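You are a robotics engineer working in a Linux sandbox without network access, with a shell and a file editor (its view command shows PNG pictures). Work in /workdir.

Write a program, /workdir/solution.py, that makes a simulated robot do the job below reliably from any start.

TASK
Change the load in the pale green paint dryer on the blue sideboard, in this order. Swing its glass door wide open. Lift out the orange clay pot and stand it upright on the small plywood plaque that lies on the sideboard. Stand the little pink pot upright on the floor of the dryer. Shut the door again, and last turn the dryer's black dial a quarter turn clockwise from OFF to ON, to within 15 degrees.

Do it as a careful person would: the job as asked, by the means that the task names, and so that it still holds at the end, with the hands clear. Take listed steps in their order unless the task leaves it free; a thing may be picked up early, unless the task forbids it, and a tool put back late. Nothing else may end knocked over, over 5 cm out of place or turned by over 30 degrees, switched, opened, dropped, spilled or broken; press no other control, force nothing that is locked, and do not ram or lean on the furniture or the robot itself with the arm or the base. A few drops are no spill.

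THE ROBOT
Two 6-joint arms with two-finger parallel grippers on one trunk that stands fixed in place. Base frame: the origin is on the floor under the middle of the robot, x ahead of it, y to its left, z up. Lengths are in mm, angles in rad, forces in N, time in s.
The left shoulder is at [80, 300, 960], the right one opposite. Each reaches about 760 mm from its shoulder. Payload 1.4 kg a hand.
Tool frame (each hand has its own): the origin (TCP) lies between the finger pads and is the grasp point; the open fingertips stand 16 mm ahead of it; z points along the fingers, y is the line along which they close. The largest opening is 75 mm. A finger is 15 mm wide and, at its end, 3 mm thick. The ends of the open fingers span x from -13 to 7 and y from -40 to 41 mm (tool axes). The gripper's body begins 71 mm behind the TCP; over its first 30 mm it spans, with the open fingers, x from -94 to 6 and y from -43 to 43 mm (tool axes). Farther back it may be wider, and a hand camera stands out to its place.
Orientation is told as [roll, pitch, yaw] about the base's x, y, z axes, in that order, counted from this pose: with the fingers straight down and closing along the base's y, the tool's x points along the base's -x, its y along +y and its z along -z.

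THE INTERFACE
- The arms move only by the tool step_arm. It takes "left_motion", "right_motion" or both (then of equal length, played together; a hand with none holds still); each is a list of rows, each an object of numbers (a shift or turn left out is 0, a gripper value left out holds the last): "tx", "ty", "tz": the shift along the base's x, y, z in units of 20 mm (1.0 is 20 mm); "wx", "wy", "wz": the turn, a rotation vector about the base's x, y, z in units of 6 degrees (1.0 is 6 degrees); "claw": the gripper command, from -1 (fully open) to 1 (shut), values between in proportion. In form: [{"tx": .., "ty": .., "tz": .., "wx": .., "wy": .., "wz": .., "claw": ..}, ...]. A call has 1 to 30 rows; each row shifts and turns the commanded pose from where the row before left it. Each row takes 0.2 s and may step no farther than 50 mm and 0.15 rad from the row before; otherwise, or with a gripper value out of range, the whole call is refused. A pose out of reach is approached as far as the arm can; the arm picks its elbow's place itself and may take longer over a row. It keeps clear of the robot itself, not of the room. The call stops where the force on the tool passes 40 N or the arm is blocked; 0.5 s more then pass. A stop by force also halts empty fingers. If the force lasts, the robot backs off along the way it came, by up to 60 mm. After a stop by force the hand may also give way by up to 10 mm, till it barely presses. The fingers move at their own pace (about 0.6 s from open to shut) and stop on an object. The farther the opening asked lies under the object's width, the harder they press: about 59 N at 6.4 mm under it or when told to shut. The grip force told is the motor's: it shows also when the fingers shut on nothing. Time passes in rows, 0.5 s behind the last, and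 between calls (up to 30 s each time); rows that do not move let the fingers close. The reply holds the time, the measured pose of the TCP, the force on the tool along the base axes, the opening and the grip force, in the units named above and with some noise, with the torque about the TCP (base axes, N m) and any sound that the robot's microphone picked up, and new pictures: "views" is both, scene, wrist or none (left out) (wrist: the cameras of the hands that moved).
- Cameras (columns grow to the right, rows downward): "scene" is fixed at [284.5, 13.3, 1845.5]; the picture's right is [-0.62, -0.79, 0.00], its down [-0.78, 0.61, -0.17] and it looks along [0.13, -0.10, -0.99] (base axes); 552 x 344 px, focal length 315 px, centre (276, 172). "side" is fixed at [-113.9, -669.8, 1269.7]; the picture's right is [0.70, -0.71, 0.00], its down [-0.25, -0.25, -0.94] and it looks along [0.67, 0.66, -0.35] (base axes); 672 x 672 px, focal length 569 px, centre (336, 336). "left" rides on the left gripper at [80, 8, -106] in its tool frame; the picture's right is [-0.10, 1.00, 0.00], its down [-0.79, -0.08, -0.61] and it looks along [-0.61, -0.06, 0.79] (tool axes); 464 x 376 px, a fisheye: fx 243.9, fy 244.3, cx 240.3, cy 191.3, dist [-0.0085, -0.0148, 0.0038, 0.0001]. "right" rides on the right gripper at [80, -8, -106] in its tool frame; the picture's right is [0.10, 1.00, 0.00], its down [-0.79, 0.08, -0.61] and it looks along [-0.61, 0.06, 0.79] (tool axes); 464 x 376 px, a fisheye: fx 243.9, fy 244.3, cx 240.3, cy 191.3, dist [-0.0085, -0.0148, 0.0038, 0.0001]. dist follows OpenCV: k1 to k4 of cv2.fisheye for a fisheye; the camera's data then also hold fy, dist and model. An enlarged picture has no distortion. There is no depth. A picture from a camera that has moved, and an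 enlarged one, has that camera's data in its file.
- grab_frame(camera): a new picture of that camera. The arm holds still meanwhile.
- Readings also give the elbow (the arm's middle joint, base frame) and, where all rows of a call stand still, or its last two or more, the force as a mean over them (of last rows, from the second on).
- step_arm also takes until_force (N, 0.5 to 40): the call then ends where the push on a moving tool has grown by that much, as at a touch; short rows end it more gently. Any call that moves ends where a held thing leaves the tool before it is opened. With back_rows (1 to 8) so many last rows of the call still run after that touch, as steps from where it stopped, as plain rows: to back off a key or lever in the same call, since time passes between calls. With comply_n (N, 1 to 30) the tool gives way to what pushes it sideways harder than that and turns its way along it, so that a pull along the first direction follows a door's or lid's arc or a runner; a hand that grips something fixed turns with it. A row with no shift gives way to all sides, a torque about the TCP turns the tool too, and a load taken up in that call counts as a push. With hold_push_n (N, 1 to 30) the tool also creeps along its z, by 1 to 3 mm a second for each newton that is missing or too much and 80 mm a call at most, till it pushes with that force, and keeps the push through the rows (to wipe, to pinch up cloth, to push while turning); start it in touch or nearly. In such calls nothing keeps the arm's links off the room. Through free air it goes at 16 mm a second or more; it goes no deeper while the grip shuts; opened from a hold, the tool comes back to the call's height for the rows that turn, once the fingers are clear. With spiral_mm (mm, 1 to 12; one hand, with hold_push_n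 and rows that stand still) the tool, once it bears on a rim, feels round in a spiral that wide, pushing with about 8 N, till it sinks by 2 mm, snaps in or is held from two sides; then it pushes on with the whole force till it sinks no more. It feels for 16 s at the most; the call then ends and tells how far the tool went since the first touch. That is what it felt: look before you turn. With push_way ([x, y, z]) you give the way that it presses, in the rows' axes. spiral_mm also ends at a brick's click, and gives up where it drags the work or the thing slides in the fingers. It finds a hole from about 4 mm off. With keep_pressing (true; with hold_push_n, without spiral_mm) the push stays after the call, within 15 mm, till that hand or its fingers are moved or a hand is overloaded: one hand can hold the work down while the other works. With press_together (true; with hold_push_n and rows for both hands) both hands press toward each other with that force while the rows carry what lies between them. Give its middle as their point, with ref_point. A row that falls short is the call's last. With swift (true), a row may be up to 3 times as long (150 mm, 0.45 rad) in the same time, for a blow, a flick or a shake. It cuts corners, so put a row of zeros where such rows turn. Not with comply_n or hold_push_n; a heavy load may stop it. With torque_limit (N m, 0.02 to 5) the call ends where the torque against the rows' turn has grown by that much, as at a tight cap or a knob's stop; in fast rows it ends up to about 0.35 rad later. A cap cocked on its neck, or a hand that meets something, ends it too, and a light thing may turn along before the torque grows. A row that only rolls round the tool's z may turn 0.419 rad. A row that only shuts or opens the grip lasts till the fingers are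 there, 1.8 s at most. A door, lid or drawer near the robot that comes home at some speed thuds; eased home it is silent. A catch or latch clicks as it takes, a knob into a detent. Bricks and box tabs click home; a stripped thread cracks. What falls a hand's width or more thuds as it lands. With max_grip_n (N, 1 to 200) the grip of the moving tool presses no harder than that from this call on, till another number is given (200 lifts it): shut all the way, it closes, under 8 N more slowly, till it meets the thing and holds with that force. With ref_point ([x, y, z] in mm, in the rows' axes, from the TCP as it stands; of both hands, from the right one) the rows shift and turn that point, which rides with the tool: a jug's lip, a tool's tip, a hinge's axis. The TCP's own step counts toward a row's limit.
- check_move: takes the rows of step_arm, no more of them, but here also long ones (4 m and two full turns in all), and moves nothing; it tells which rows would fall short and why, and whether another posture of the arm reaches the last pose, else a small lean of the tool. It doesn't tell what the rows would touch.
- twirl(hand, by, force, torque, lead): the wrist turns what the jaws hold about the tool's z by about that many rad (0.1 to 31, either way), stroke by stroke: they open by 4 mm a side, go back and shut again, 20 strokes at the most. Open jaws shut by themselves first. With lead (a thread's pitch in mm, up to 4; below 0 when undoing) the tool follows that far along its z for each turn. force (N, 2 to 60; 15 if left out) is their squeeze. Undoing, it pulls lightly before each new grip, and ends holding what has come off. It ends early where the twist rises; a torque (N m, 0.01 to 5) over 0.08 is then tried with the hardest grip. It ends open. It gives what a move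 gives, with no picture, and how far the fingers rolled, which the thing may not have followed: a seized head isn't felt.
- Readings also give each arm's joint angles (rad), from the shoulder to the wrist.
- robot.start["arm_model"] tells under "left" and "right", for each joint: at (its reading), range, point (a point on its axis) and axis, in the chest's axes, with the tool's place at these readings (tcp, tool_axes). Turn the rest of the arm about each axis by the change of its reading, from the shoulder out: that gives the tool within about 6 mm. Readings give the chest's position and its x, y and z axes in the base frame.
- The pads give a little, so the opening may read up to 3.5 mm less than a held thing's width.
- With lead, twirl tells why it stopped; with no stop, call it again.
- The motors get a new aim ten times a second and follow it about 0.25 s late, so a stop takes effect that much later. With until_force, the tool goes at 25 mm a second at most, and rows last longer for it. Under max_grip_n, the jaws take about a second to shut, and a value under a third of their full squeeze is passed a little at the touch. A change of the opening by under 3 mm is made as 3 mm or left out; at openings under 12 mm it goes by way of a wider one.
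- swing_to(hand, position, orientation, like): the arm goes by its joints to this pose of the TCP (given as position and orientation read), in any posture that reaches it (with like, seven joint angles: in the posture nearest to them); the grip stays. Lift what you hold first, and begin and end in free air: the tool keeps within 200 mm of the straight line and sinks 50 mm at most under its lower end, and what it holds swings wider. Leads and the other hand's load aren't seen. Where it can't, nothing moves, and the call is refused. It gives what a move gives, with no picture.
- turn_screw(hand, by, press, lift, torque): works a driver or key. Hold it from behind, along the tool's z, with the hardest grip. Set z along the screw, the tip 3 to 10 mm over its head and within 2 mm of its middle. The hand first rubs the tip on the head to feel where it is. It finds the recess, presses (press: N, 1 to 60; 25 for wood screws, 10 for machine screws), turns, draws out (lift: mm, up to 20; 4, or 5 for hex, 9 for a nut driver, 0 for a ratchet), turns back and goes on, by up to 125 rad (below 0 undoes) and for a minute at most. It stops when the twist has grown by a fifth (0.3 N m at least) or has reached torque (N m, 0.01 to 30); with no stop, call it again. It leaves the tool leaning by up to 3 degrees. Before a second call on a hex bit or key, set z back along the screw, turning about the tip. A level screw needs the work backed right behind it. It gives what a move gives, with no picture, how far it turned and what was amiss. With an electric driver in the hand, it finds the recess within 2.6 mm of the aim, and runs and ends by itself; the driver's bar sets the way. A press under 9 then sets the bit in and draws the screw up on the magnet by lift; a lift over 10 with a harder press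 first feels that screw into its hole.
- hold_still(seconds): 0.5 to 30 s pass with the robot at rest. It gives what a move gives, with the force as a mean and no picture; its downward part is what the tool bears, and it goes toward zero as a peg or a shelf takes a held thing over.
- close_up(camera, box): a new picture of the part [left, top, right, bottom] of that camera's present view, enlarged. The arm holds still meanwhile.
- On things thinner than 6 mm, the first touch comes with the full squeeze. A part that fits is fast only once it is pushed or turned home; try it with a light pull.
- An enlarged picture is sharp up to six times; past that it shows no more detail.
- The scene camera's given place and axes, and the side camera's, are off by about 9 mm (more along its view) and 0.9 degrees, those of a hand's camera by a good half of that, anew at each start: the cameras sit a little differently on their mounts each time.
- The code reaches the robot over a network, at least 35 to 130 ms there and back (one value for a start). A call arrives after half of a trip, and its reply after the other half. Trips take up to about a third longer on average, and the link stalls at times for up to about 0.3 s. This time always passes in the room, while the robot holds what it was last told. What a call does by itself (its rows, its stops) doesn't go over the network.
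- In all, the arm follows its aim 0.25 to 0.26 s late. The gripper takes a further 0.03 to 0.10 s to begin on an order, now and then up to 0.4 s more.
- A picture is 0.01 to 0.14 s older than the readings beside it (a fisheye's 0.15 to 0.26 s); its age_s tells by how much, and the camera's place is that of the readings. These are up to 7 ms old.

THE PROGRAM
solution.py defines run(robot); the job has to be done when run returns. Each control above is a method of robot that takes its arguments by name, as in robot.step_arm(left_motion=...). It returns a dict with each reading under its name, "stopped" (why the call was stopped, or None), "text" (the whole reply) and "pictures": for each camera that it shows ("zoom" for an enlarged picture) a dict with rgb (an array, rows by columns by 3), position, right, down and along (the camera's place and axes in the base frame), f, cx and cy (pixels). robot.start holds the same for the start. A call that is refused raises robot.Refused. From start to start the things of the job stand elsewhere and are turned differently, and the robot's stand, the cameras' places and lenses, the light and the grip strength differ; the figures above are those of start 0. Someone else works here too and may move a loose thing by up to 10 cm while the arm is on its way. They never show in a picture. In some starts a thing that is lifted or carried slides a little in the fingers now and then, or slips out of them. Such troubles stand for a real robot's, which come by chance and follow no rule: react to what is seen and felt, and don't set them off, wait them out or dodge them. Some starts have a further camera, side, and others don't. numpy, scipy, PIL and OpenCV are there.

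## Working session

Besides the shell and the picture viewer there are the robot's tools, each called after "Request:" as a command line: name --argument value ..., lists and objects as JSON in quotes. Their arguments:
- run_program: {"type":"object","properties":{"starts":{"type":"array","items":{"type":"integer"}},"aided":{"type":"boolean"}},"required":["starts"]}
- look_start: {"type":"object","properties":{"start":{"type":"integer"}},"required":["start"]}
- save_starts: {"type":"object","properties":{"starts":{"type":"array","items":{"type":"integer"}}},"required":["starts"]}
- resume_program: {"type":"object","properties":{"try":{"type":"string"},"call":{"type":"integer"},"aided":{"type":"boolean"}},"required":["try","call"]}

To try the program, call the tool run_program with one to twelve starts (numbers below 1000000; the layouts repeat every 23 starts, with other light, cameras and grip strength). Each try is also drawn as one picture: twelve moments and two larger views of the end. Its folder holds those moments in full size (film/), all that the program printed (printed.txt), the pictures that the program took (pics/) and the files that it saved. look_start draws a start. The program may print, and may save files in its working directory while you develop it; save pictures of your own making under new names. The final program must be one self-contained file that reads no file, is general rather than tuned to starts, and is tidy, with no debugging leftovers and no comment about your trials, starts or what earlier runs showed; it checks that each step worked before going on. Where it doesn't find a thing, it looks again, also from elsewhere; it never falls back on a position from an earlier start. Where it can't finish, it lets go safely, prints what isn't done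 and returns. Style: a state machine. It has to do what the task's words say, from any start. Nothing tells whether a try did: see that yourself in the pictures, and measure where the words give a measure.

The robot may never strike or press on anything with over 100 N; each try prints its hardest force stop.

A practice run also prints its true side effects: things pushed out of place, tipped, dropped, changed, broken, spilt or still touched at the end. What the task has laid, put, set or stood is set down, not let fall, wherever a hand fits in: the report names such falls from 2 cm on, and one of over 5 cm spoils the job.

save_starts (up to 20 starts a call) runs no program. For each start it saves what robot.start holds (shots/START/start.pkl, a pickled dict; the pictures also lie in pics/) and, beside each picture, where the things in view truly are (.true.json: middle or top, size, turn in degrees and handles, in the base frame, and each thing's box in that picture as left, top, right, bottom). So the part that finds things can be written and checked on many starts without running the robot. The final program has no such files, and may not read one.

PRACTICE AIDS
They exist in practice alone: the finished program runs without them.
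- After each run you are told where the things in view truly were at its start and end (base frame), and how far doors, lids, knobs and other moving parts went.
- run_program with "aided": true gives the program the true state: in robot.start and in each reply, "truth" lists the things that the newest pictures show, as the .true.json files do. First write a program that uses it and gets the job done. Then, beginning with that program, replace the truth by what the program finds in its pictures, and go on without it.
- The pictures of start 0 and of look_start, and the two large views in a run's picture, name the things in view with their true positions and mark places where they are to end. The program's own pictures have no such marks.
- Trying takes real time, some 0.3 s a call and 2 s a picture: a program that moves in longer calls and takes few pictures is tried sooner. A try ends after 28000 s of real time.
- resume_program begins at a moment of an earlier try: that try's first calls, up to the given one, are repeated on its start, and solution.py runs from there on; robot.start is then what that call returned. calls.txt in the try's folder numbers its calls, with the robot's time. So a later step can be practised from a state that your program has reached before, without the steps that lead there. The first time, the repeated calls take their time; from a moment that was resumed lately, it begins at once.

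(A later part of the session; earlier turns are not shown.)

Request:
run_program --starts '[100,101,102,103,104,105,106,107,108,109,110,111]'

```text
start 100: the program ran to its end; ended at 338 s after 152 calls; force stops 0; side effects: none; picture: runs/024_start100/film.png
truly, at the start (base frame, mm): dryer door middle [632.0, 54.0, 906.0], turned to 0.0 degrees (shut 0.0, open 110.0); spare clay pot middle [690.0, 50.0, 848.0], turned 90.0 degrees; spare plaque middle [573.0, -440.0, 803.0], turned 9.0 degrees; painted mini pot middle [677.0, -195.0, 820.0], turned 173.0 degrees; paint dryer top [710.0, 55.0, 820.0], turned 90.0 degrees; dryer dial middle [631.0, -80.0, 880.0], turned to 0.0 degrees (shut 0.0, open 90.0)
truly, at the end (base frame, mm): dryer door middle [632.0, 53.0, 906.0], turned to 0.0 degrees (shut 0.0, open 110.0); spare clay pot middle [566.0, -438.0, 834.0], turned 26.0 degrees; spare plaque middle [573.0, -440.0, 803.0], turned 9.0 degrees; painted mini pot middle [681.0, 74.0, 840.0], turned -135.0 degrees; paint dryer top [710.0, 55.0, 820.0], turned 90.0 degrees; dryer dial middle [631.0, -80.0, 880.0], turned to 90.0 degrees (shut 0.0, open 90.0)
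truly, parts that move: dryer door turns from 0 (shut) to 110 (open) degrees: 0 at the start, 0 to 104.7 on the way, 0 at the end; dryer dial turns from 0 (shut) to 90 (open) degrees: 0 at the start, 0 to 90 on the way, 90 at the end; lamp start key slides from 0 (shut) to 3 (open) mm: -0 at the start, -0 to -0 on the way, -0 at the end; lamp tray slides from 0 (shut) to 115 (open) mm: 0 at the start, 0 to 0 on the way, 0 at the end; dryer fan turns from 0 (shut) to 360 (open) degrees: 0 at the start, 0 to 35266.9 on the way, 35266.9 at the end; left sideboard door turns from 0 (shut) to 108 (open) degrees: 0 at the start, 0 to 0 on the way, 0 at the end; top sideboard drawer slides from 0 (shut) to 348 (open) mm: 0 at the start, 0 to 0 on the way, 0 at the end; kitchen scale tare button slides from 0 (shut) to 2 (open) mm: -0 at the start, -0 to -0 on the way, -0 at the end
The job is done.

start 101: the program ran to its end; ended at 274 s after 121 calls; force stops 0; side effects: none; picture: runs/024_start101/film.png
truly, at the start (base frame, mm): dryer door middle [582.0, 104.0, 906.0], turned to 0.0 degrees (shut 0.0, open 110.0); spare clay pot middle [640.0, 100.0, 848.0], turned 90.0 degrees; spare plaque middle [526.0, -357.0, 803.0], turned -160.0 degrees; painted mini pot middle [523.0, -161.0, 820.0], turned 79.0 degrees; paint dryer top [660.0, 105.0, 820.0], turned 90.0 degrees; dryer dial middle [581.0, -30.0, 880.0], turned to 0.0 degrees (shut 0.0, open 90.0)
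truly, at the end (base frame, mm): dryer door middle [582.0, 103.0, 906.0], turned to 0.0 degrees (shut 0.0, open 110.0); spare clay pot middle [529.0, -354.0, 834.0], turned 70.0 degrees; spare plaque middle [526.0, -357.0, 803.0], turned -159.0 degrees; painted mini pot middle [633.0, 104.0, 840.0], turned 123.0 degrees; paint dryer top [660.0, 105.0, 820.0], turned 90.0 degrees; dryer dial middle [581.0, -30.0, 880.0], turned to 90.0 degrees (shut 0.0, open 90.0); lamp start key middle [680.0, -380.0, 902.0], slid to -0.0 (shut 0.0, open 3.0); lamp tray middle [677.0, -330.0, 821.0], slid to 0.0 (shut 0.0, open 115.0); UV resin lamp middle [710.0, -330.0, 850.0], turned -90.0 degrees
truly, parts that move: dryer door turns from 0 (shut) to 110 (open) degrees: 0 at the start, 0 to 103.6 on the way, 0 at the end; dryer dial turns from 0 (shut) to 90 (open) degrees: 0 at the start, 0 to 90 on the way, 90 at the end; lamp start key slides from 0 (shut) to 3 (open) mm: -0 at the start, -0 to -0 on the way, -0 at the end; lamp tray slides from 0 (shut) to 115 (open) mm: 0 at the start, 0 to 0 on the way, 0 at the end; dryer fan turns from 0 (shut) to 360 (open) degrees: 0 at the start, 0 to 35656.8 on the way, 35656.8 at the end; left sideboard door turns from 0 (shut) to 108 (open) degrees: 0 at the start, 0 to 0 on the way, 0 at the end; top sideboard drawer slides from 0 (shut) to 348 (open) mm: 0 at the start, 0 to 0 on the way, 0 at the end; kitchen scale tare button slides from 0 (shut) to 2 (open) mm: -0 at the start, -0 to -0 on the way, -0 at the end
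The job is done.

start 102: the program ran to its end; ended at 278 s after 116 calls; force stops 0; side effects: none; picture: runs/024_start102/film.png
truly, at the start (base frame, mm): dryer door middle [632.0, 54.0, 906.0], turned to 0.0 degrees (shut 0.0, open 110.0); spare clay pot middle [690.0, 50.0, 848.0], turned 90.0 degrees; spare plaque middle [605.0, -323.0, 803.0], turned 76.0 degrees; painted mini pot middle [573.0, -229.0, 820.0], turned -92.0 degrees; paint dryer top [710.0, 55.0, 820.0], turned 90.0 degrees; dryer dial middle [631.0, -80.0, 880.0], turned to 0.0 degrees (shut 0.0, open 90.0)
truly, at the end (base frame, mm): dryer door middle [632.0, 54.0, 906.0], turned to 0.0 degrees (shut 0.0, open 110.0); spare clay pot middle [603.0, -324.0, 834.0], turned 40.0 degrees; spare plaque middle [605.0, -323.0, 803.0], turned 76.0 degrees; painted mini pot middle [681.0, 37.0, 840.0], turned -92.0 degrees; paint dryer top [710.0, 55.0, 820.0], turned 90.0 degrees; dryer dial middle [631.0, -80.0, 880.0], turned to 90.0 degrees (shut 0.0, open 90.0)
truly, parts that move: dryer door turns from 0 (shut) to 110 (open) degrees: 0 at the start, 0 to 104.2 on the way, 0 at the end; dryer dial turns from 0 (shut) to 90 (open) degrees: 0 at the start, 0 to 90 on the way, 90 at the end; lamp start key slides from 0 (shut) to 3 (open) mm: -0 at the start, -0 to -0 on the way, -0 at the end; lamp tray slides from 0 (shut) to 115 (open) mm: 0 at the start, 0 to 0 on the way, 0 at the end; dryer fan turns from 0 (shut) to 360 (open) degrees: 0 at the start, 0 to 35356.9 on the way, 35356.9 at the end; left sideboard door turns from 0 (shut) to 108 (open) degrees: 0 at the start, 0 to 0 on the way, 0 at the end; top sideboard drawer slides from 0 (shut)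 to 348 (open) mm: 0 at the start, 0 to 0 on the way, 0 at the end; kitchen scale tare button slides from 0 (shut) to 2 (open) mm: -0 at the start, -0 to -0 on the way, -0 at the end
The job is done.

start 103: the program ran to its end; ended at 255 s after 112 calls; force stops 0; side effects: none; picture: runs/024_start103/film.png
truly, at the start (base frame, mm): dryer door middle [582.0, 104.0, 906.0], turned to 0.0 degrees (shut 0.0, open 110.0); spare clay pot middle [640.0, 100.0, 848.0], turned 90.0 degrees; spare plaque middle [527.0, -233.0, 803.0], turned -165.0 degrees; painted mini pot middle [615.0, -117.0, 820.0], turned -87.0 degrees; dryer dial middle [581.0, -30.0, 880.0], turned to 0.0 degrees (shut 0.0, open 90.0); lamp tray middle [677.0, -330.0, 821.0], slid to 0.0 (shut 0.0, open 115.0); lamp start key middle [680.0, -380.0, 902.0], slid to -0.0 (shut 0.0, open 3.0); UV resin lamp middle [710.0, -330.0, 850.0], turned -90.0 degrees; top sideboard drawer middle [648.0, -450.0, 628.0], slid to 0.0 (shut 0.0, open 348.0); kitchen scale middle [620.0, -620.0, 809.0], turned -90.0 degrees; paint dryer middle [675.0, 74.0, 902.0], turned -90.0 degrees; kitchen scale tare button middle [534.0, -675.0, 819.0], slid to -0.0 (shut 0.0, open 2.0); dryer fan middle [753.0, 105.0, 910.0], turned to 0.0 degrees (shut 0.0, open 360.0)
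truly, at the end (base frame, mm): dryer door middle [582.0, 103.0, 906.0], turned to 0.0 degrees (shut 0.0, open 110.0); spare clay pot middle [526.0, -229.0, 834.0], turned 41.0 degrees; spare plaque middle [527.0, -233.0, 803.0], turned -165.0 degrees; painted mini pot middle [629.0, 105.0, 840.0], turned -44.0 degrees; paint dryer top [660.0, 105.0, 820.0], turned 90.0 degrees; dryer dial middle [581.0, -30.0, 880.0], turned to 90.0 degrees (shut 0.0, open 90.0); lamp start key middle [680.0, -380.0, 902.0], slid to -0.0 (shut 0.0, open 3.0); lamp tray middle [677.0, -330.0, 821.0], slid to 0.0 (shut 0.0, open 115.0)
truly, parts that move: dryer door turns from 0 (shut) to 110 (open) degrees: 0 at the start, 0 to 105.1 on the way, 0 at the end; dryer dial turns from 0 (shut) to 90 (open) degrees: 0 at the start, 0 to 90 on the way, 90 at the end; lamp tray slides from 0 (shut) to 115 (open) mm: 0 at the start, 0 to 0 on the way, 0 at the end; lamp start key slides from 0 (shut) to 3 (open) mm: -0 at the start, -0 to -0 on the way, -0 at the end; top sideboard drawer slides from 0 (shut) to 348 (open) mm: 0 at the start, 0 to 0 on the way, 0 at the end; kitchen scale tare button slides from 0 (shut) to 2 (open) mm: -0 at the start, -0 to -0 on the way, -0 at the end; dryer fan turns from 0 (shut) to 360 (open) degrees: 0 at the start, 0 to 36046.7 on the way, 36046.7 at the end; left sideboard door turns from 0 (shut) to 108 (open) degrees: 0 at the start, 0 to 0 on the way, 0 at the end
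Trouble: the pink pot is not where it stood
The job is done.

start 104: the program ran to its end; ended at 243 s after 111 calls; force stops 0; side effects: none; picture: runs/024_start104/film.png
truly, at the start (base frame, mm): dryer door middle [582.0, 54.0, 906.0], turned to 0.0 degrees (shut 0.0, open 110.0); spare clay pot middle [640.0, 50.0, 848.0], turned 90.0 degrees; spare plaque middle [562.0, -375.0, 803.0], turned -23.0 degrees; painted mini pot middle [526.0, -148.0, 820.0], turned -34.0 degrees; paint dryer top [660.0, 55.0, 820.0], turned 90.0 degrees; dryer dial middle [581.0, -80.0, 880.0], turned to 0.0 degrees (shut 0.0, open 90.0)
truly, at the end (base frame, mm): dryer door middle [582.0, 53.0, 906.0], turned to 0.0 degrees (shut 0.0, open 110.0); spare clay pot middle [559.0, -375.0, 834.0], turned 76.0 degrees; spare plaque middle [562.0, -375.0, 803.0], turned -23.0 degrees; painted mini pot middle [626.0, 53.0, 840.0], turned -48.0 degrees; paint dryer top [660.0, 55.0, 820.0], turned 90.0 degrees; dryer dial middle [581.0, -80.0, 880.0], turned to 90.0 degrees (shut 0.0, open 90.0); lamp start key middle [680.0, -430.0, 902.0], slid to -0.0 (shut 0.0, open 3.0)
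truly, parts that move: dryer door turns from 0 (shut) to 110 (open) degrees: 0 at the start, 0 to 104.8 on the way, 0 at the end; dryer dial turns from 0 (shut) to 90 (open) degrees: 0 at the start, 0 to 90 on the way, 90 at the end; lamp start key slides from 0 (shut) to 3 (open) mm: -0 at the start, -0 to -0 on the way, -0 at the end; lamp tray slides from 0 (shut) to 115 (open) mm: 0 at the start, 0 to 0 on the way, 0 at the end; dryer fan turns from 0 (shut) to 360 (open) degrees: 0 at the start, 0 to 36166.7 on the way, 36166.7 at the end; left sideboard door turns from 0 (shut) to 108 (open) degrees: 0 at the start, 0 to 0 on the way, 0 at the end; top sideboard drawer slides from 0 (shut) to 348 (open) mm: 0 at the start, 0 to 0 on the way, 0 at the end; kitchen scale tare button slides from 0 (shut) to 2 (open) mm: -0 at the start, -0 to -0 on the way, -0 at the end
The job is done.

start 105: the program ran to its end; ended at 331 s after 146 calls; force stops 0; side effects: none; picture: runs/024_start105/film.png
truly, at the start (base frame, mm): dryer door middle [632.0, 54.0, 906.0], turned to 0.0 degrees (shut 0.0, open 110.0); spare clay pot middle [690.0, 50.0, 848.0], turned 90.0 degrees; spare plaque middle [596.0, -474.0, 803.0], turned -34.0 degrees; painted mini pot middle [633.0, -193.0, 820.0], turned -122.0 degrees; dryer dial middle [631.0, -80.0, 880.0], turned to 0.0 degrees (shut 0.0, open 90.0)
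truly, at the end (base frame, mm): dryer door middle [632.0, 53.0, 906.0], turned to 0.0 degrees (shut 0.0, open 110.0); spare clay pot middle [593.0, -470.0, 834.0], turned 34.0 degrees; spare plaque middle [596.0, -474.0, 803.0], turned -34.0 degrees; painted mini pot middle [677.0, 71.0, 840.0], turned -78.0 degrees; paint dryer top [710.0, 55.0, 820.0], turned 90.0 degrees; dryer dial middle [631.0, -80.0, 880.0], turned to 90.0 degrees (shut 0.0, open 90.0)
truly, parts that move: dryer door turns from 0 (shut) to 110 (open) degrees: 0 at the start, 0 to 105.1 on the way, 0 at the end; dryer dial turns from 0 (shut) to 90 (open) degrees: 0 at the start, 0 to 90 on the way, 90 at the end; lamp start key slides from 0 (shut) to 3 (open) mm: -0 at the start, -0 to -0 on the way, -0 at the end; lamp tray slides from 0 (shut) to 115 (open) mm: 0 at the start, 0 to 0 on the way, 0 at the end; dryer fan turns from 0 (shut) to 360 (open) degrees: 0 at the start, 0 to 35027 on the way, 35027 at the end; left sideboard door turns from 0 (shut) to 108 (open) degrees: 0 at the start, 0 to 0 on the way, 0 at the end; top sideboard drawer slides from 0 (shut) to 348 (open) mm: 0 at the start, 0 to 0 on the way, 0 at the end; kitchen scale tare button slides from 0 (shut) to 2 (open) mm: -0 at the start, -0 to -0 on the way, -0 at the end
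The job is done.

start 106: the program ran to its end; ended at 258 s after 106 calls; force stops 0; side effects: none; picture: runs/024_start106/film.png
truly, at the start (base frame, mm): dryer door middle [632.0, 54.0, 906.0], turned to 0.0 degrees (shut 0.0, open 110.0); spare clay pot middle [690.0, 50.0, 848.0], turned 90.0 degrees; spare plaque middle [576.0, -400.0, 803.0], turned -117.0 degrees; painted mini pot middle [573.0, -289.0, 820.0], turned 103.0 degrees; dryer dial middle [631.0, -80.0, 880.0], turned to 0.0 degrees (shut 0.0, open 90.0)
truly, at the end (base frame, mm): dryer door middle [633.0, 52.0, 906.0], turned to 0.0 degrees (shut 0.0, open 110.0); spare clay pot middle [573.0, -396.0, 834.0], turned 73.0 degrees; spare plaque middle [576.0, -400.0, 803.0], turned -117.0 degrees; painted mini pot middle [682.0, 38.0, 840.0], turned 117.0 degrees; dryer dial middle [633.0, -81.0, 880.0], turned to 90.0 degrees (shut 0.0, open 90.0)
truly, parts that move: dryer door turns from 0 (shut) to 110 (open) degrees: 0 at the start, 0 to 105 on the way, 0 at the end; dryer dial turns from 0 (shut) to 90 (open) degrees: 0 at the start, 0 to 90 on the way, 90 at the end; lamp start key slides from 0 (shut) to 3 (open) mm: -0 at the start, -0 to -0 on the way, -0 at the end; lamp tray slides from 0 (shut) to 115 (open) mm: 0 at the start, 0 to 0 on the way, 0 at the end; dryer fan turns from 0 (shut) to 360 (open) degrees: 0 at the start, 0 to 35836.7 on the way, 35836.7 at the end; left sideboard door turns from 0 (shut) to 108 (open) degrees: 0 at the start, 0 to 0 on the way, 0 at the end; top sideboard drawer slides from 0 (shut) to 348 (open) mm: 0 at the start, 0 to 0 on the way, 0 at the end; kitchen scale tare button slides from 0 (shut) to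 2 (open) mm: -0 at the start, -0 to -0 on the way, -0 at the end
The job is done.

start 107: the program ran to its end; ended at 353 s after 173 calls; force stops 0; side effects: spare pot tipped; picture: runs/024_start107/film.png
truly, at the start (base frame, mm): dryer door middle [582.0, 104.0, 906.0], turned to 0.0 degrees (shut 0.0, open 110.0); spare clay pot middle [640.0, 100.0, 848.0], turned 90.0 degrees; spare plaque middle [557.0, -249.0, 803.0], turned 13.0 degrees; painted mini pot middle [512.0, -110.0, 820.0], turned 34.0 degrees; dryer dial middle [581.0, -30.0, 880.0], turned to 0.0 degrees (shut 0.0, open 90.0)
truly, at the end (base frame, mm): dryer door middle [480.0, 238.0, 906.0], turned to 103.8 degrees (shut 0.0, open 110.0); spare clay pot middle [557.0, 83.0, 826.0], turned 81.0 degrees; spare plaque middle [557.0, -249.0, 803.0], turned 13.0 degrees; painted mini pot middle [512.0, -110.0, 820.0], turned 34.0 degrees; paint dryer top [660.0, 105.0, 820.0], turned 90.0 degrees; dryer dial middle [581.0, -30.0, 880.0], turned to 0.0 degrees (shut 0.0, open 90.0); lamp start key middle [680.0, -380.0, 902.0], slid to -0.0 (shut 0.0, open 3.0); lamp tray middle [677.0, -330.0, 821.0], slid to 0.0 (shut 0.0, open 115.0); UV resin lamp middle [710.0, -330.0, 850.0], turned -90.0 degrees
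truly, parts that move: dryer door turns from 0 (shut) to 110 (open) degrees: 0 at the start, 0 to 103.8 on the way, 103.8 at the end; dryer dial turns from 0 (shut) to 90 (open) degrees: 0 at the start, 0 to 0 on the way, 0 at the end; dryer fan turns from 0 (shut) to 360 (open) degrees: 0 at the start, -0.1 to 0 on the way, -0.1 at the end; lamp start key slides from 0 (shut) to 3 (open) mm: -0 at the start, -0 to -0 on the way, -0 at the end; lamp tray slides from 0 (shut) to 115 (open) mm: 0 at the start, 0 to 0 on the way, 0 at the end; left sideboard door turns from 0 (shut) to 108 (open) degrees: 0 at the start, 0 to 0 on the way, 0 at the end; top sideboard drawer slides from 0 (shut) to 348 (open) mm: 0 at the start, 0 to 0 on the way, 0 at the end; kitchen scale tare button slides from 0 (shut) to 2 (open) mm: -0 at the start, -0 to -0 on the way, -0 at the end
Trouble: the right hand was stopped: stopped in row 9 (right hand): the held thing left the tool; the commanded pose is now the measured one
Trouble: the orange pot does not stand where it left the hand
Trouble: the orange pot is not where it stood
Trouble: the orange pot is not to be found
Trouble: the orange pot is not to be found
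Trouble: the orange pot is not to be found
Trouble: the orange pot is not to be found
Not done: stand the orange pot on the plaque, stand the pink pot in the dryer, shut the door, turn the dial

start 108: the program ran to its end; ended at 251 s after 105 calls; force stops 0; side effects: none; picture: runs/024_start108/film.png
truly, at the start (base frame, mm): dryer door middle [632.0, 54.0, 906.0], turned to 0.0 degrees (shut 0.0, open 110.0); spare clay pot middle [690.0, 50.0, 848.0], turned 90.0 degrees; spare plaque middle [602.0, -412.0, 803.0], turned -19.0 degrees; painted mini pot middle [583.0, -117.0, 820.0], turned -103.0 degrees; paint dryer top [710.0, 55.0, 820.0], turned 90.0 degrees; dryer dial middle [631.0, -80.0, 880.0], turned to 0.0 degrees (shut 0.0, open 90.0)
truly, at the end (base frame, mm): dryer door middle [632.0, 54.0, 906.0], turned to 0.0 degrees (shut 0.0, open 110.0); spare clay pot middle [594.0, -409.0, 834.0], turned 64.0 degrees; spare plaque middle [602.0, -412.0, 803.0], turned -19.0 degrees; painted mini pot middle [677.0, 55.0, 840.0], turned -96.0 degrees; paint dryer top [710.0, 55.0, 820.0], turned 90.0 degrees; dryer dial middle [631.0, -80.0, 880.0], turned to 90.0 degrees (shut 0.0, open 90.0)
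truly, parts that move: dryer door turns from 0 (shut) to 110 (open) degrees: 0 at the start, 0 to 104.3 on the way, 0 at the end; dryer dial turns from 0 (shut) to 90 (open) degrees: 0 at the start, 0 to 90 on the way, 90 at the end; lamp start key slides from 0 (shut) to 3 (open) mm: -0 at the start, -0 to -0 on the way, -0 at the end; lamp tray slides from 0 (shut) to 115 (open) mm: 0 at the start, 0 to 0 on the way, 0 at the end; dryer fan turns from 0 (shut) to 360 (open) degrees: 0 at the start, 0 to 34907 on the way, 34907 at the end; left sideboard door turns from 0 (shut) to 108 (open) degrees: 0 at the start, 0 to 0 on the way, 0 at the end; top sideboard drawer slides from 0 (shut) to 348 (open) mm: 0 at the start, 0 to 0 on the way, 0 at the end; kitchen scale tare button slides from 0 (shut) to 2 (open) mm: -0 at the start, -0 to -0 on the way, -0 at the end
The job is done.

start 109: the program ran to its end; ended at 316 s after 138 calls; force stops 0; side effects: none; picture: runs/024_start109/film.png
truly, at the start (base frame, mm): dryer door middle [632.0, 4.0, 906.0], turned to 0.0 degrees (shut 0.0, open 110.0); spare clay pot middle [690.0, 0.0, 848.0], turned 90.0 degrees; spare plaque middle [598.0, -441.0, 803.0], turned 41.0 degrees; painted mini pot middle [626.0, -272.0, 820.0], turned 17.0 degrees; dryer dial middle [631.0, -130.0, 880.0], turned to 0.0 degrees (shut 0.0, open 90.0)
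truly, at the end (base frame, mm): dryer door middle [632.0, 3.0, 906.0], turned to 0.0 degrees (shut 0.0, open 110.0); spare clay pot middle [595.0, -441.0, 834.0], turned 65.0 degrees; spare plaque middle [599.0, -441.0, 803.0], turned 41.0 degrees; painted mini pot middle [680.0, 3.0, 840.0], turned 67.0 degrees; dryer dial middle [631.0, -130.0, 880.0], turned to 90.0 degrees (shut 0.0, open 90.0)
truly, parts that move: dryer door turns from 0 (shut) to 110 (open) degrees: 0 at the start, 0 to 105.6 on the way, 0 at the end; dryer dial turns from 0 (shut) to 90 (open) degrees: 0 at the start, 0 to 90 on the way, 90 at the end; lamp start key slides from 0 (shut) to 3 (open) mm: -0 at the start, -0 to -0 on the way, -0 at the end; lamp tray slides from 0 (shut) to 115 (open) mm: 0 at the start, 0 to 0 on the way, 0 at the end; dryer fan turns from 0 (shut) to 360 (open) degrees: 0 at the start, 0 to 36226.7 on the way, 36226.7 at the end; left sideboard door turns from 0 (shut) to 108 (open) degrees: 0 at the start, 0 to 0 on the way, 0 at the end; top sideboard drawer slides from 0 (shut) to 348 (open) mm: 0 at the start, 0 to 0 on the way, 0 at the end; kitchen scale tare button slides from 0 (shut) to 2 (open) mm: -0 at the start, -0 to -0 on the way, -0 at the end
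The job is done.

start 110: the program ran to its end; ended at 333 s after 146 calls; force stops 0; side effects: none; picture: runs/024_start110/film.png
truly, at the start (base frame, mm): dryer door middle [632.0, 54.0, 906.0], turned to 0.0 degrees (shut 0.0, open 110.0); spare clay pot middle [690.0, 50.0, 848.0], turned 90.0 degrees; spare plaque middle [601.0, -326.0, 803.0], turned 167.0 degrees; painted mini pot middle [634.0, -231.0, 820.0], turned 123.0 degrees; paint dryer top [710.0, 55.0, 820.0], turned 90.0 degrees; dryer dial middle [631.0, -80.0, 880.0], turned to 0.0 degrees (shut 0.0, open 90.0)
truly, at the end (base frame, mm): dryer door middle [632.0, 54.0, 906.0], turned to 0.0 degrees (shut 0.0, open 110.0); spare clay pot middle [603.0, -327.0, 834.0], turned 29.0 degrees; spare plaque middle [601.0, -326.0, 803.0], turned 167.0 degrees; painted mini pot middle [687.0, 53.0, 840.0], turned -177.0 degrees; paint dryer top [710.0, 55.0, 820.0], turned 90.0 degrees; dryer dial middle [631.0, -80.0, 880.0], turned to 90.0 degrees (shut 0.0, open 90.0)
truly, parts that move: dryer door turns from 0 (shut) to 110 (open) degrees: 0 at the start, 0 to 104.2 on the way, 0 at the end; dryer dial turns from 0 (shut) to 90 (open) degrees: 0 at the start, 0 to 90 on the way, 90 at the end; lamp start key slides from 0 (shut) to 3 (open) mm: -0 at the start, -0 to -0 on the way, -0 at the end; lamp tray slides from 0 (shut) to 115 (open) mm: 0 at the start, 0 to 0 on the way, 0 at the end; dryer fan turns from 0 (shut) to 360 (open) degrees: 0 at the start, 0 to 34877 on the way, 34877 at the end; left sideboard door turns from 0 (shut) to 108 (open) degrees: 0 at the start, 0 to 0 on the way, 0 at the end; top sideboard drawer slides from 0 (shut) to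 348 (open) mm: 0 at the start, 0 to 0 on the way, 0 at the end; kitchen scale tare button slides from 0 (shut) to 2 (open) mm: -0 at the start, -0 to -0 on the way, -0 at the end
The job is done.

start 111: the program ran to its end; ended at 258 s after 113 calls; force stops 0; side effects: none; picture: runs/024_start111/film.png
truly, at the start (base frame, mm): dryer door middle [632.0, 4.0, 906.0], turned to 0.0 degrees (shut 0.0, open 110.0); spare clay pot middle [690.0, 0.0, 848.0], turned 90.0 degrees; spare plaque middle [564.0, -497.0, 803.0], turned -96.0 degrees; painted mini pot middle [656.0, -275.0, 820.0], turned -153.0 degrees; paint dryer top [710.0, 5.0, 820.0], turned 90.0 degrees; dryer dial middle [631.0, -130.0, 880.0], turned to 0.0 degrees (shut 0.0, open 90.0)
truly, at the end (base frame, mm): dryer door middle [632.0, 4.0, 906.0], turned to 0.0 degrees (shut 0.0, open 110.0); spare clay pot middle [565.0, -492.0, 834.0], turned 68.0 degrees; spare plaque middle [564.0, -497.0, 803.0], turned -96.0 degrees; painted mini pot middle [676.0, -12.0, 840.0], turned -155.0 degrees; paint dryer top [710.0, 5.0, 820.0], turned 90.0 degrees; dryer dial middle [631.0, -130.0, 880.0], turned to 90.0 degrees (shut 0.0, open 90.0)
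truly, parts that move: dryer door turns from 0 (shut) to 110 (open) degrees: 0 at the start, 0 to 104.5 on the way, 0 at the end; dryer dial turns from 0 (shut) to 90 (open) degrees: 0 at the start, 0 to 90 on the way, 90 at the end; lamp start key slides from 0 (shut) to 3 (open) mm: -0 at the start, -0 to -0 on the way, -0 at the end; lamp tray slides from 0 (shut) to 115 (open) mm: 0 at the start, 0 to 0 on the way, 0 at the end; dryer fan turns from 0 (shut) to 360 (open) degrees: 0 at the start, 0 to 34817 on the way, 34817 at the end; left sideboard door turns from 0 (shut) to 108 (open) degrees: 0 at the start, 0 to 0 on the way, 0 at the end; top sideboard drawer slides from 0 (shut) to 348 (open) mm: 0 at the start, 0 to 0 on the way, 0 at the end; kitchen scale tare button slides from 0 (shut) to 2 (open) mm: -0 at the start, -0 to -0 on the way, -0 at the end
The job is done.
```

View /workdir/runs/024_start107/film.png

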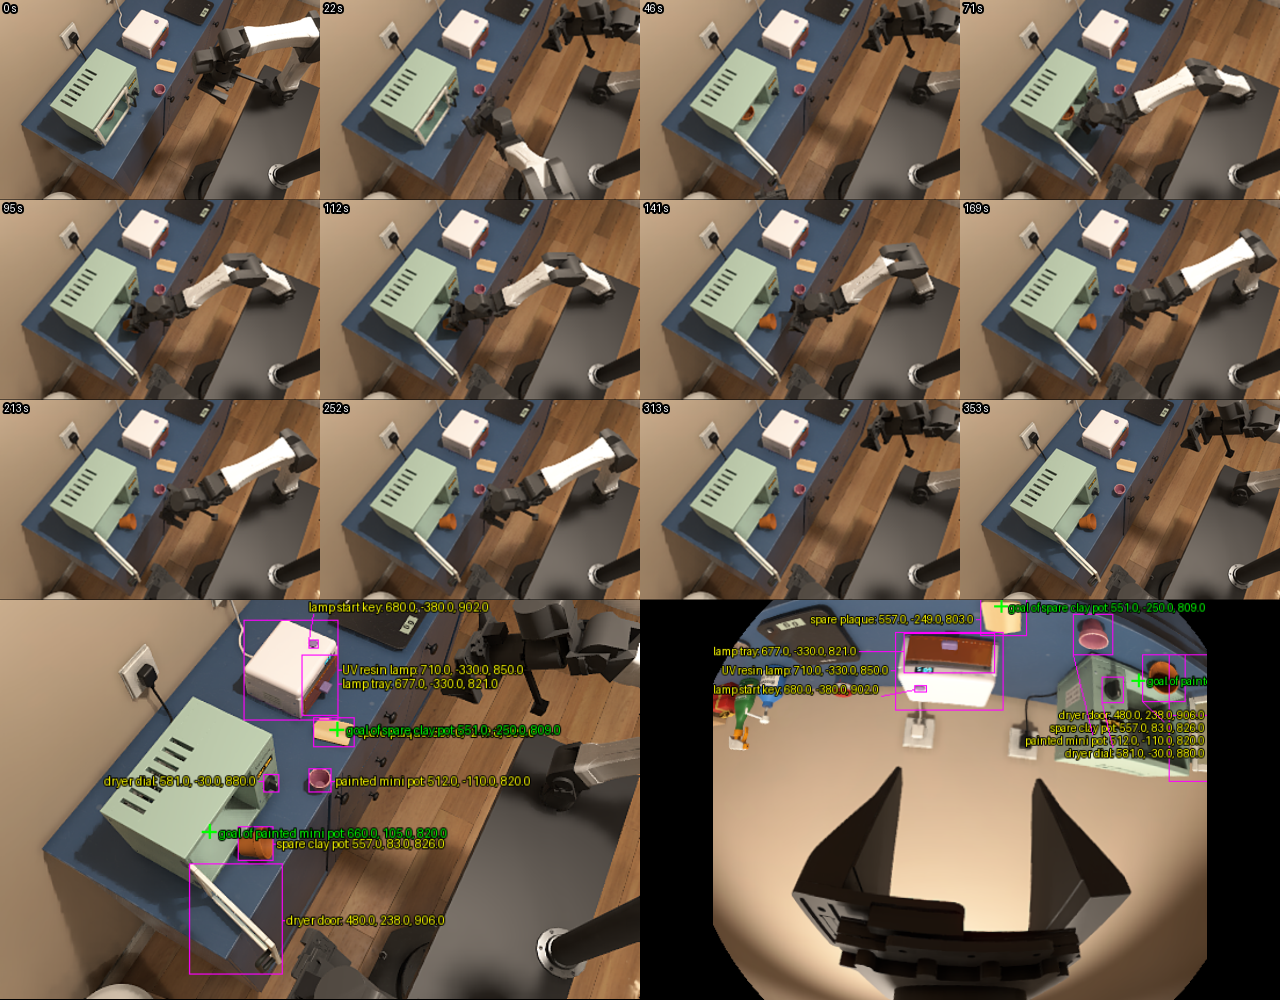

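```bash
cd /workdir; cp solution.py dev/final_v1.py; cd runs/024_start107; ls pics | grep png | tr '\n' ' '; sed -n 28,46p calls.txt
```

```text
000_left.png 000_right.png 000_scene.png 000_side.png 002_left.png 005_right.png 009_right.png 014_left.png 016_left.png 027_left.png 032_left.png 037_right.png 039_right.png 048_right.png 052_right.png 055_right.png 057_right.png 059_right.png 062_right.png 064_right.png 067_right.png 069_right.png 072_right.png 074_right.png 076_right.png 079_right.png 081_right.png 084_right.png 093_right.png 097_right.png 101_left.png 104_left.png 107_right.png 110_right.png 112_right.png 115_right.png 117_right.png 120_right.png 124_left.png 126_left.png 130_right.png 132_right.png 134_right.png 136_right.png 139_right.png 141_right.png 144_left.png 147_left.png 149_left.png 153_right.png 155_right.png 157_right.png 159_right.png 161_right.png 164_right.png 167_left.png 170_left.png 172_left.png 175_right.png 178_right.png 180_right.png 182_right.png 184_right.png 186_right.png 190_left.png 192_left.png 194_left.png 198_right.png 200_right.png 202_right.png 204_right.png 206_right.png 208_right.png 28 73.9 s step_arm
29 74.7 s step_arm
30 77.0 s step_arm
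31 78.2 s step_arm
32 80.8 s step_arm
33 82.0 s step_arm
34 83.2 s step_arm
35 84.5 s step_arm
36 85.3 s step_arm
37 88.9 s step_arm
38 90.6 s hold_still
39 91.4 s step_arm
40 94.6 s step_arm
41 95.4 s step_arm
42 97.0 s step_arm
43 97.8 s step_arm
44 99.4 s step_arm
45 100.2 s step_arm
46 102.3 s step_arm
```

```bash
cd /workdir; ls; ls runs | tail -30; cat runs/024_start107/printed.txt; cat runs/024_start107/calls.txt | sed -n 25,70p | cut -c1-260; ls runs/024_start107/pics | grep png | tr '\n' ' '
```

```text
dev
pics
runs
shots
solution.py
src
start0
022_start31
022_start32
022_start33
022_start34
022_start35
022_start36
023_start37
023_start38
023_start39
023_start40
023_start41
023_start42
023_start43
023_start44
023_start45
023_start46
023_start47
023_start48
024_start100
024_start101
024_start102
024_start103
024_start104
024_start105
024_start106
024_start107
024_start108
024_start109
024_start110
024_start111
Trouble: the right hand was stopped: stopped in row 9 (right hand): the held thing left the tool; the commanded pose is now the measured one
Trouble: the orange pot does not stand where it left the hand
Trouble: the orange pot is not where it stood
Trouble: the orange pot is not to be found
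Trouble: the orange pot is not to be found
Trouble: the orange pot is not to be found
Trouble: the orange pot is not to be found
Not done: stand the orange pot on the plaque, stand the pink pot in the dryer, shut the door, turn the dial
25 64.8 s step_arm
26 70.8 s step_arm
27 71.6 s step_arm
28 73.9 s step_arm
29 74.7 s step_arm
30 77.0 s step_arm
31 78.2 s step_arm
32 80.8 s step_arm
33 82.0 s step_arm
34 83.2 s step_arm
35 84.5 s step_arm
36 85.3 s step_arm
37 88.9 s step_arm
38 90.6 s hold_still
39 91.4 s step_arm
40 94.6 s step_arm
41 95.4 s step_arm
42 97.0 s step_arm
43 97.8 s step_arm
44 99.4 s step_arm
45 100.2 s step_arm
46 102.3 s step_arm
47 103.1 s step_arm
48 104.7 s step_arm
49 105.5 s step_arm
50 107.2 s step_arm
51 108.0 s step_arm
52 110.1 s step_arm
53 110.9 s step_arm
54 112.5 s step_arm
55 113.3 s step_arm
56 115.1 s step_arm
57 115.9 s step_arm
58 117.7 s step_arm
59 118.5 s step_arm
60 120.3 s step_arm
61 121.1 s step_arm
62 123.1 s step_arm
63 123.9 s step_arm
64 125.8 s step_arm
65 126.7 s step_arm
66 128.6 s step_arm
67 131.0 s step_arm
68 133.4 s step_arm
69 135.9 s step_arm
70 137.5 s step_arm
000_left.png 000_right.png 000_scene.png 000_side.png 002_left.png 005_right.png 009_right.png 014_left.png 016_left.png 027_left.png 032_left.png 037_right.png 039_right.png 048_right.png 052_right.png 055_right.png 057_right.png 059_right.png 062_right.png 064_right.png 067_right.png 069_right.png 072_right.png 074_right.png 076_right.png 079_right.png 081_right.png 084_right.png 093_right.png 097_right.png 101_left.png 104_left.png 107_right.png 110_right.png 112_right.png 115_right.png 117_right.png 120_right.png 124_left.png 126_left.png 130_right.png 132_right.png 134_right.png 136_right.png 139_right.png 141_right.png 144_left.png 147_left.png 149_left.png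 153_right.png 155_right.png 157_right.png 159_right.png 161_right.png 164_right.png 167_left.png 170_left.png 172_left.png 175_right.png 178_right.png 180_right.png 182_right.png 184_right.png 186_right.png 190_left.png 192_left.png 194_left.png 198_right.png 200_right.png 202_right.png 204_right.png 206_right.png 208_right.png 
```

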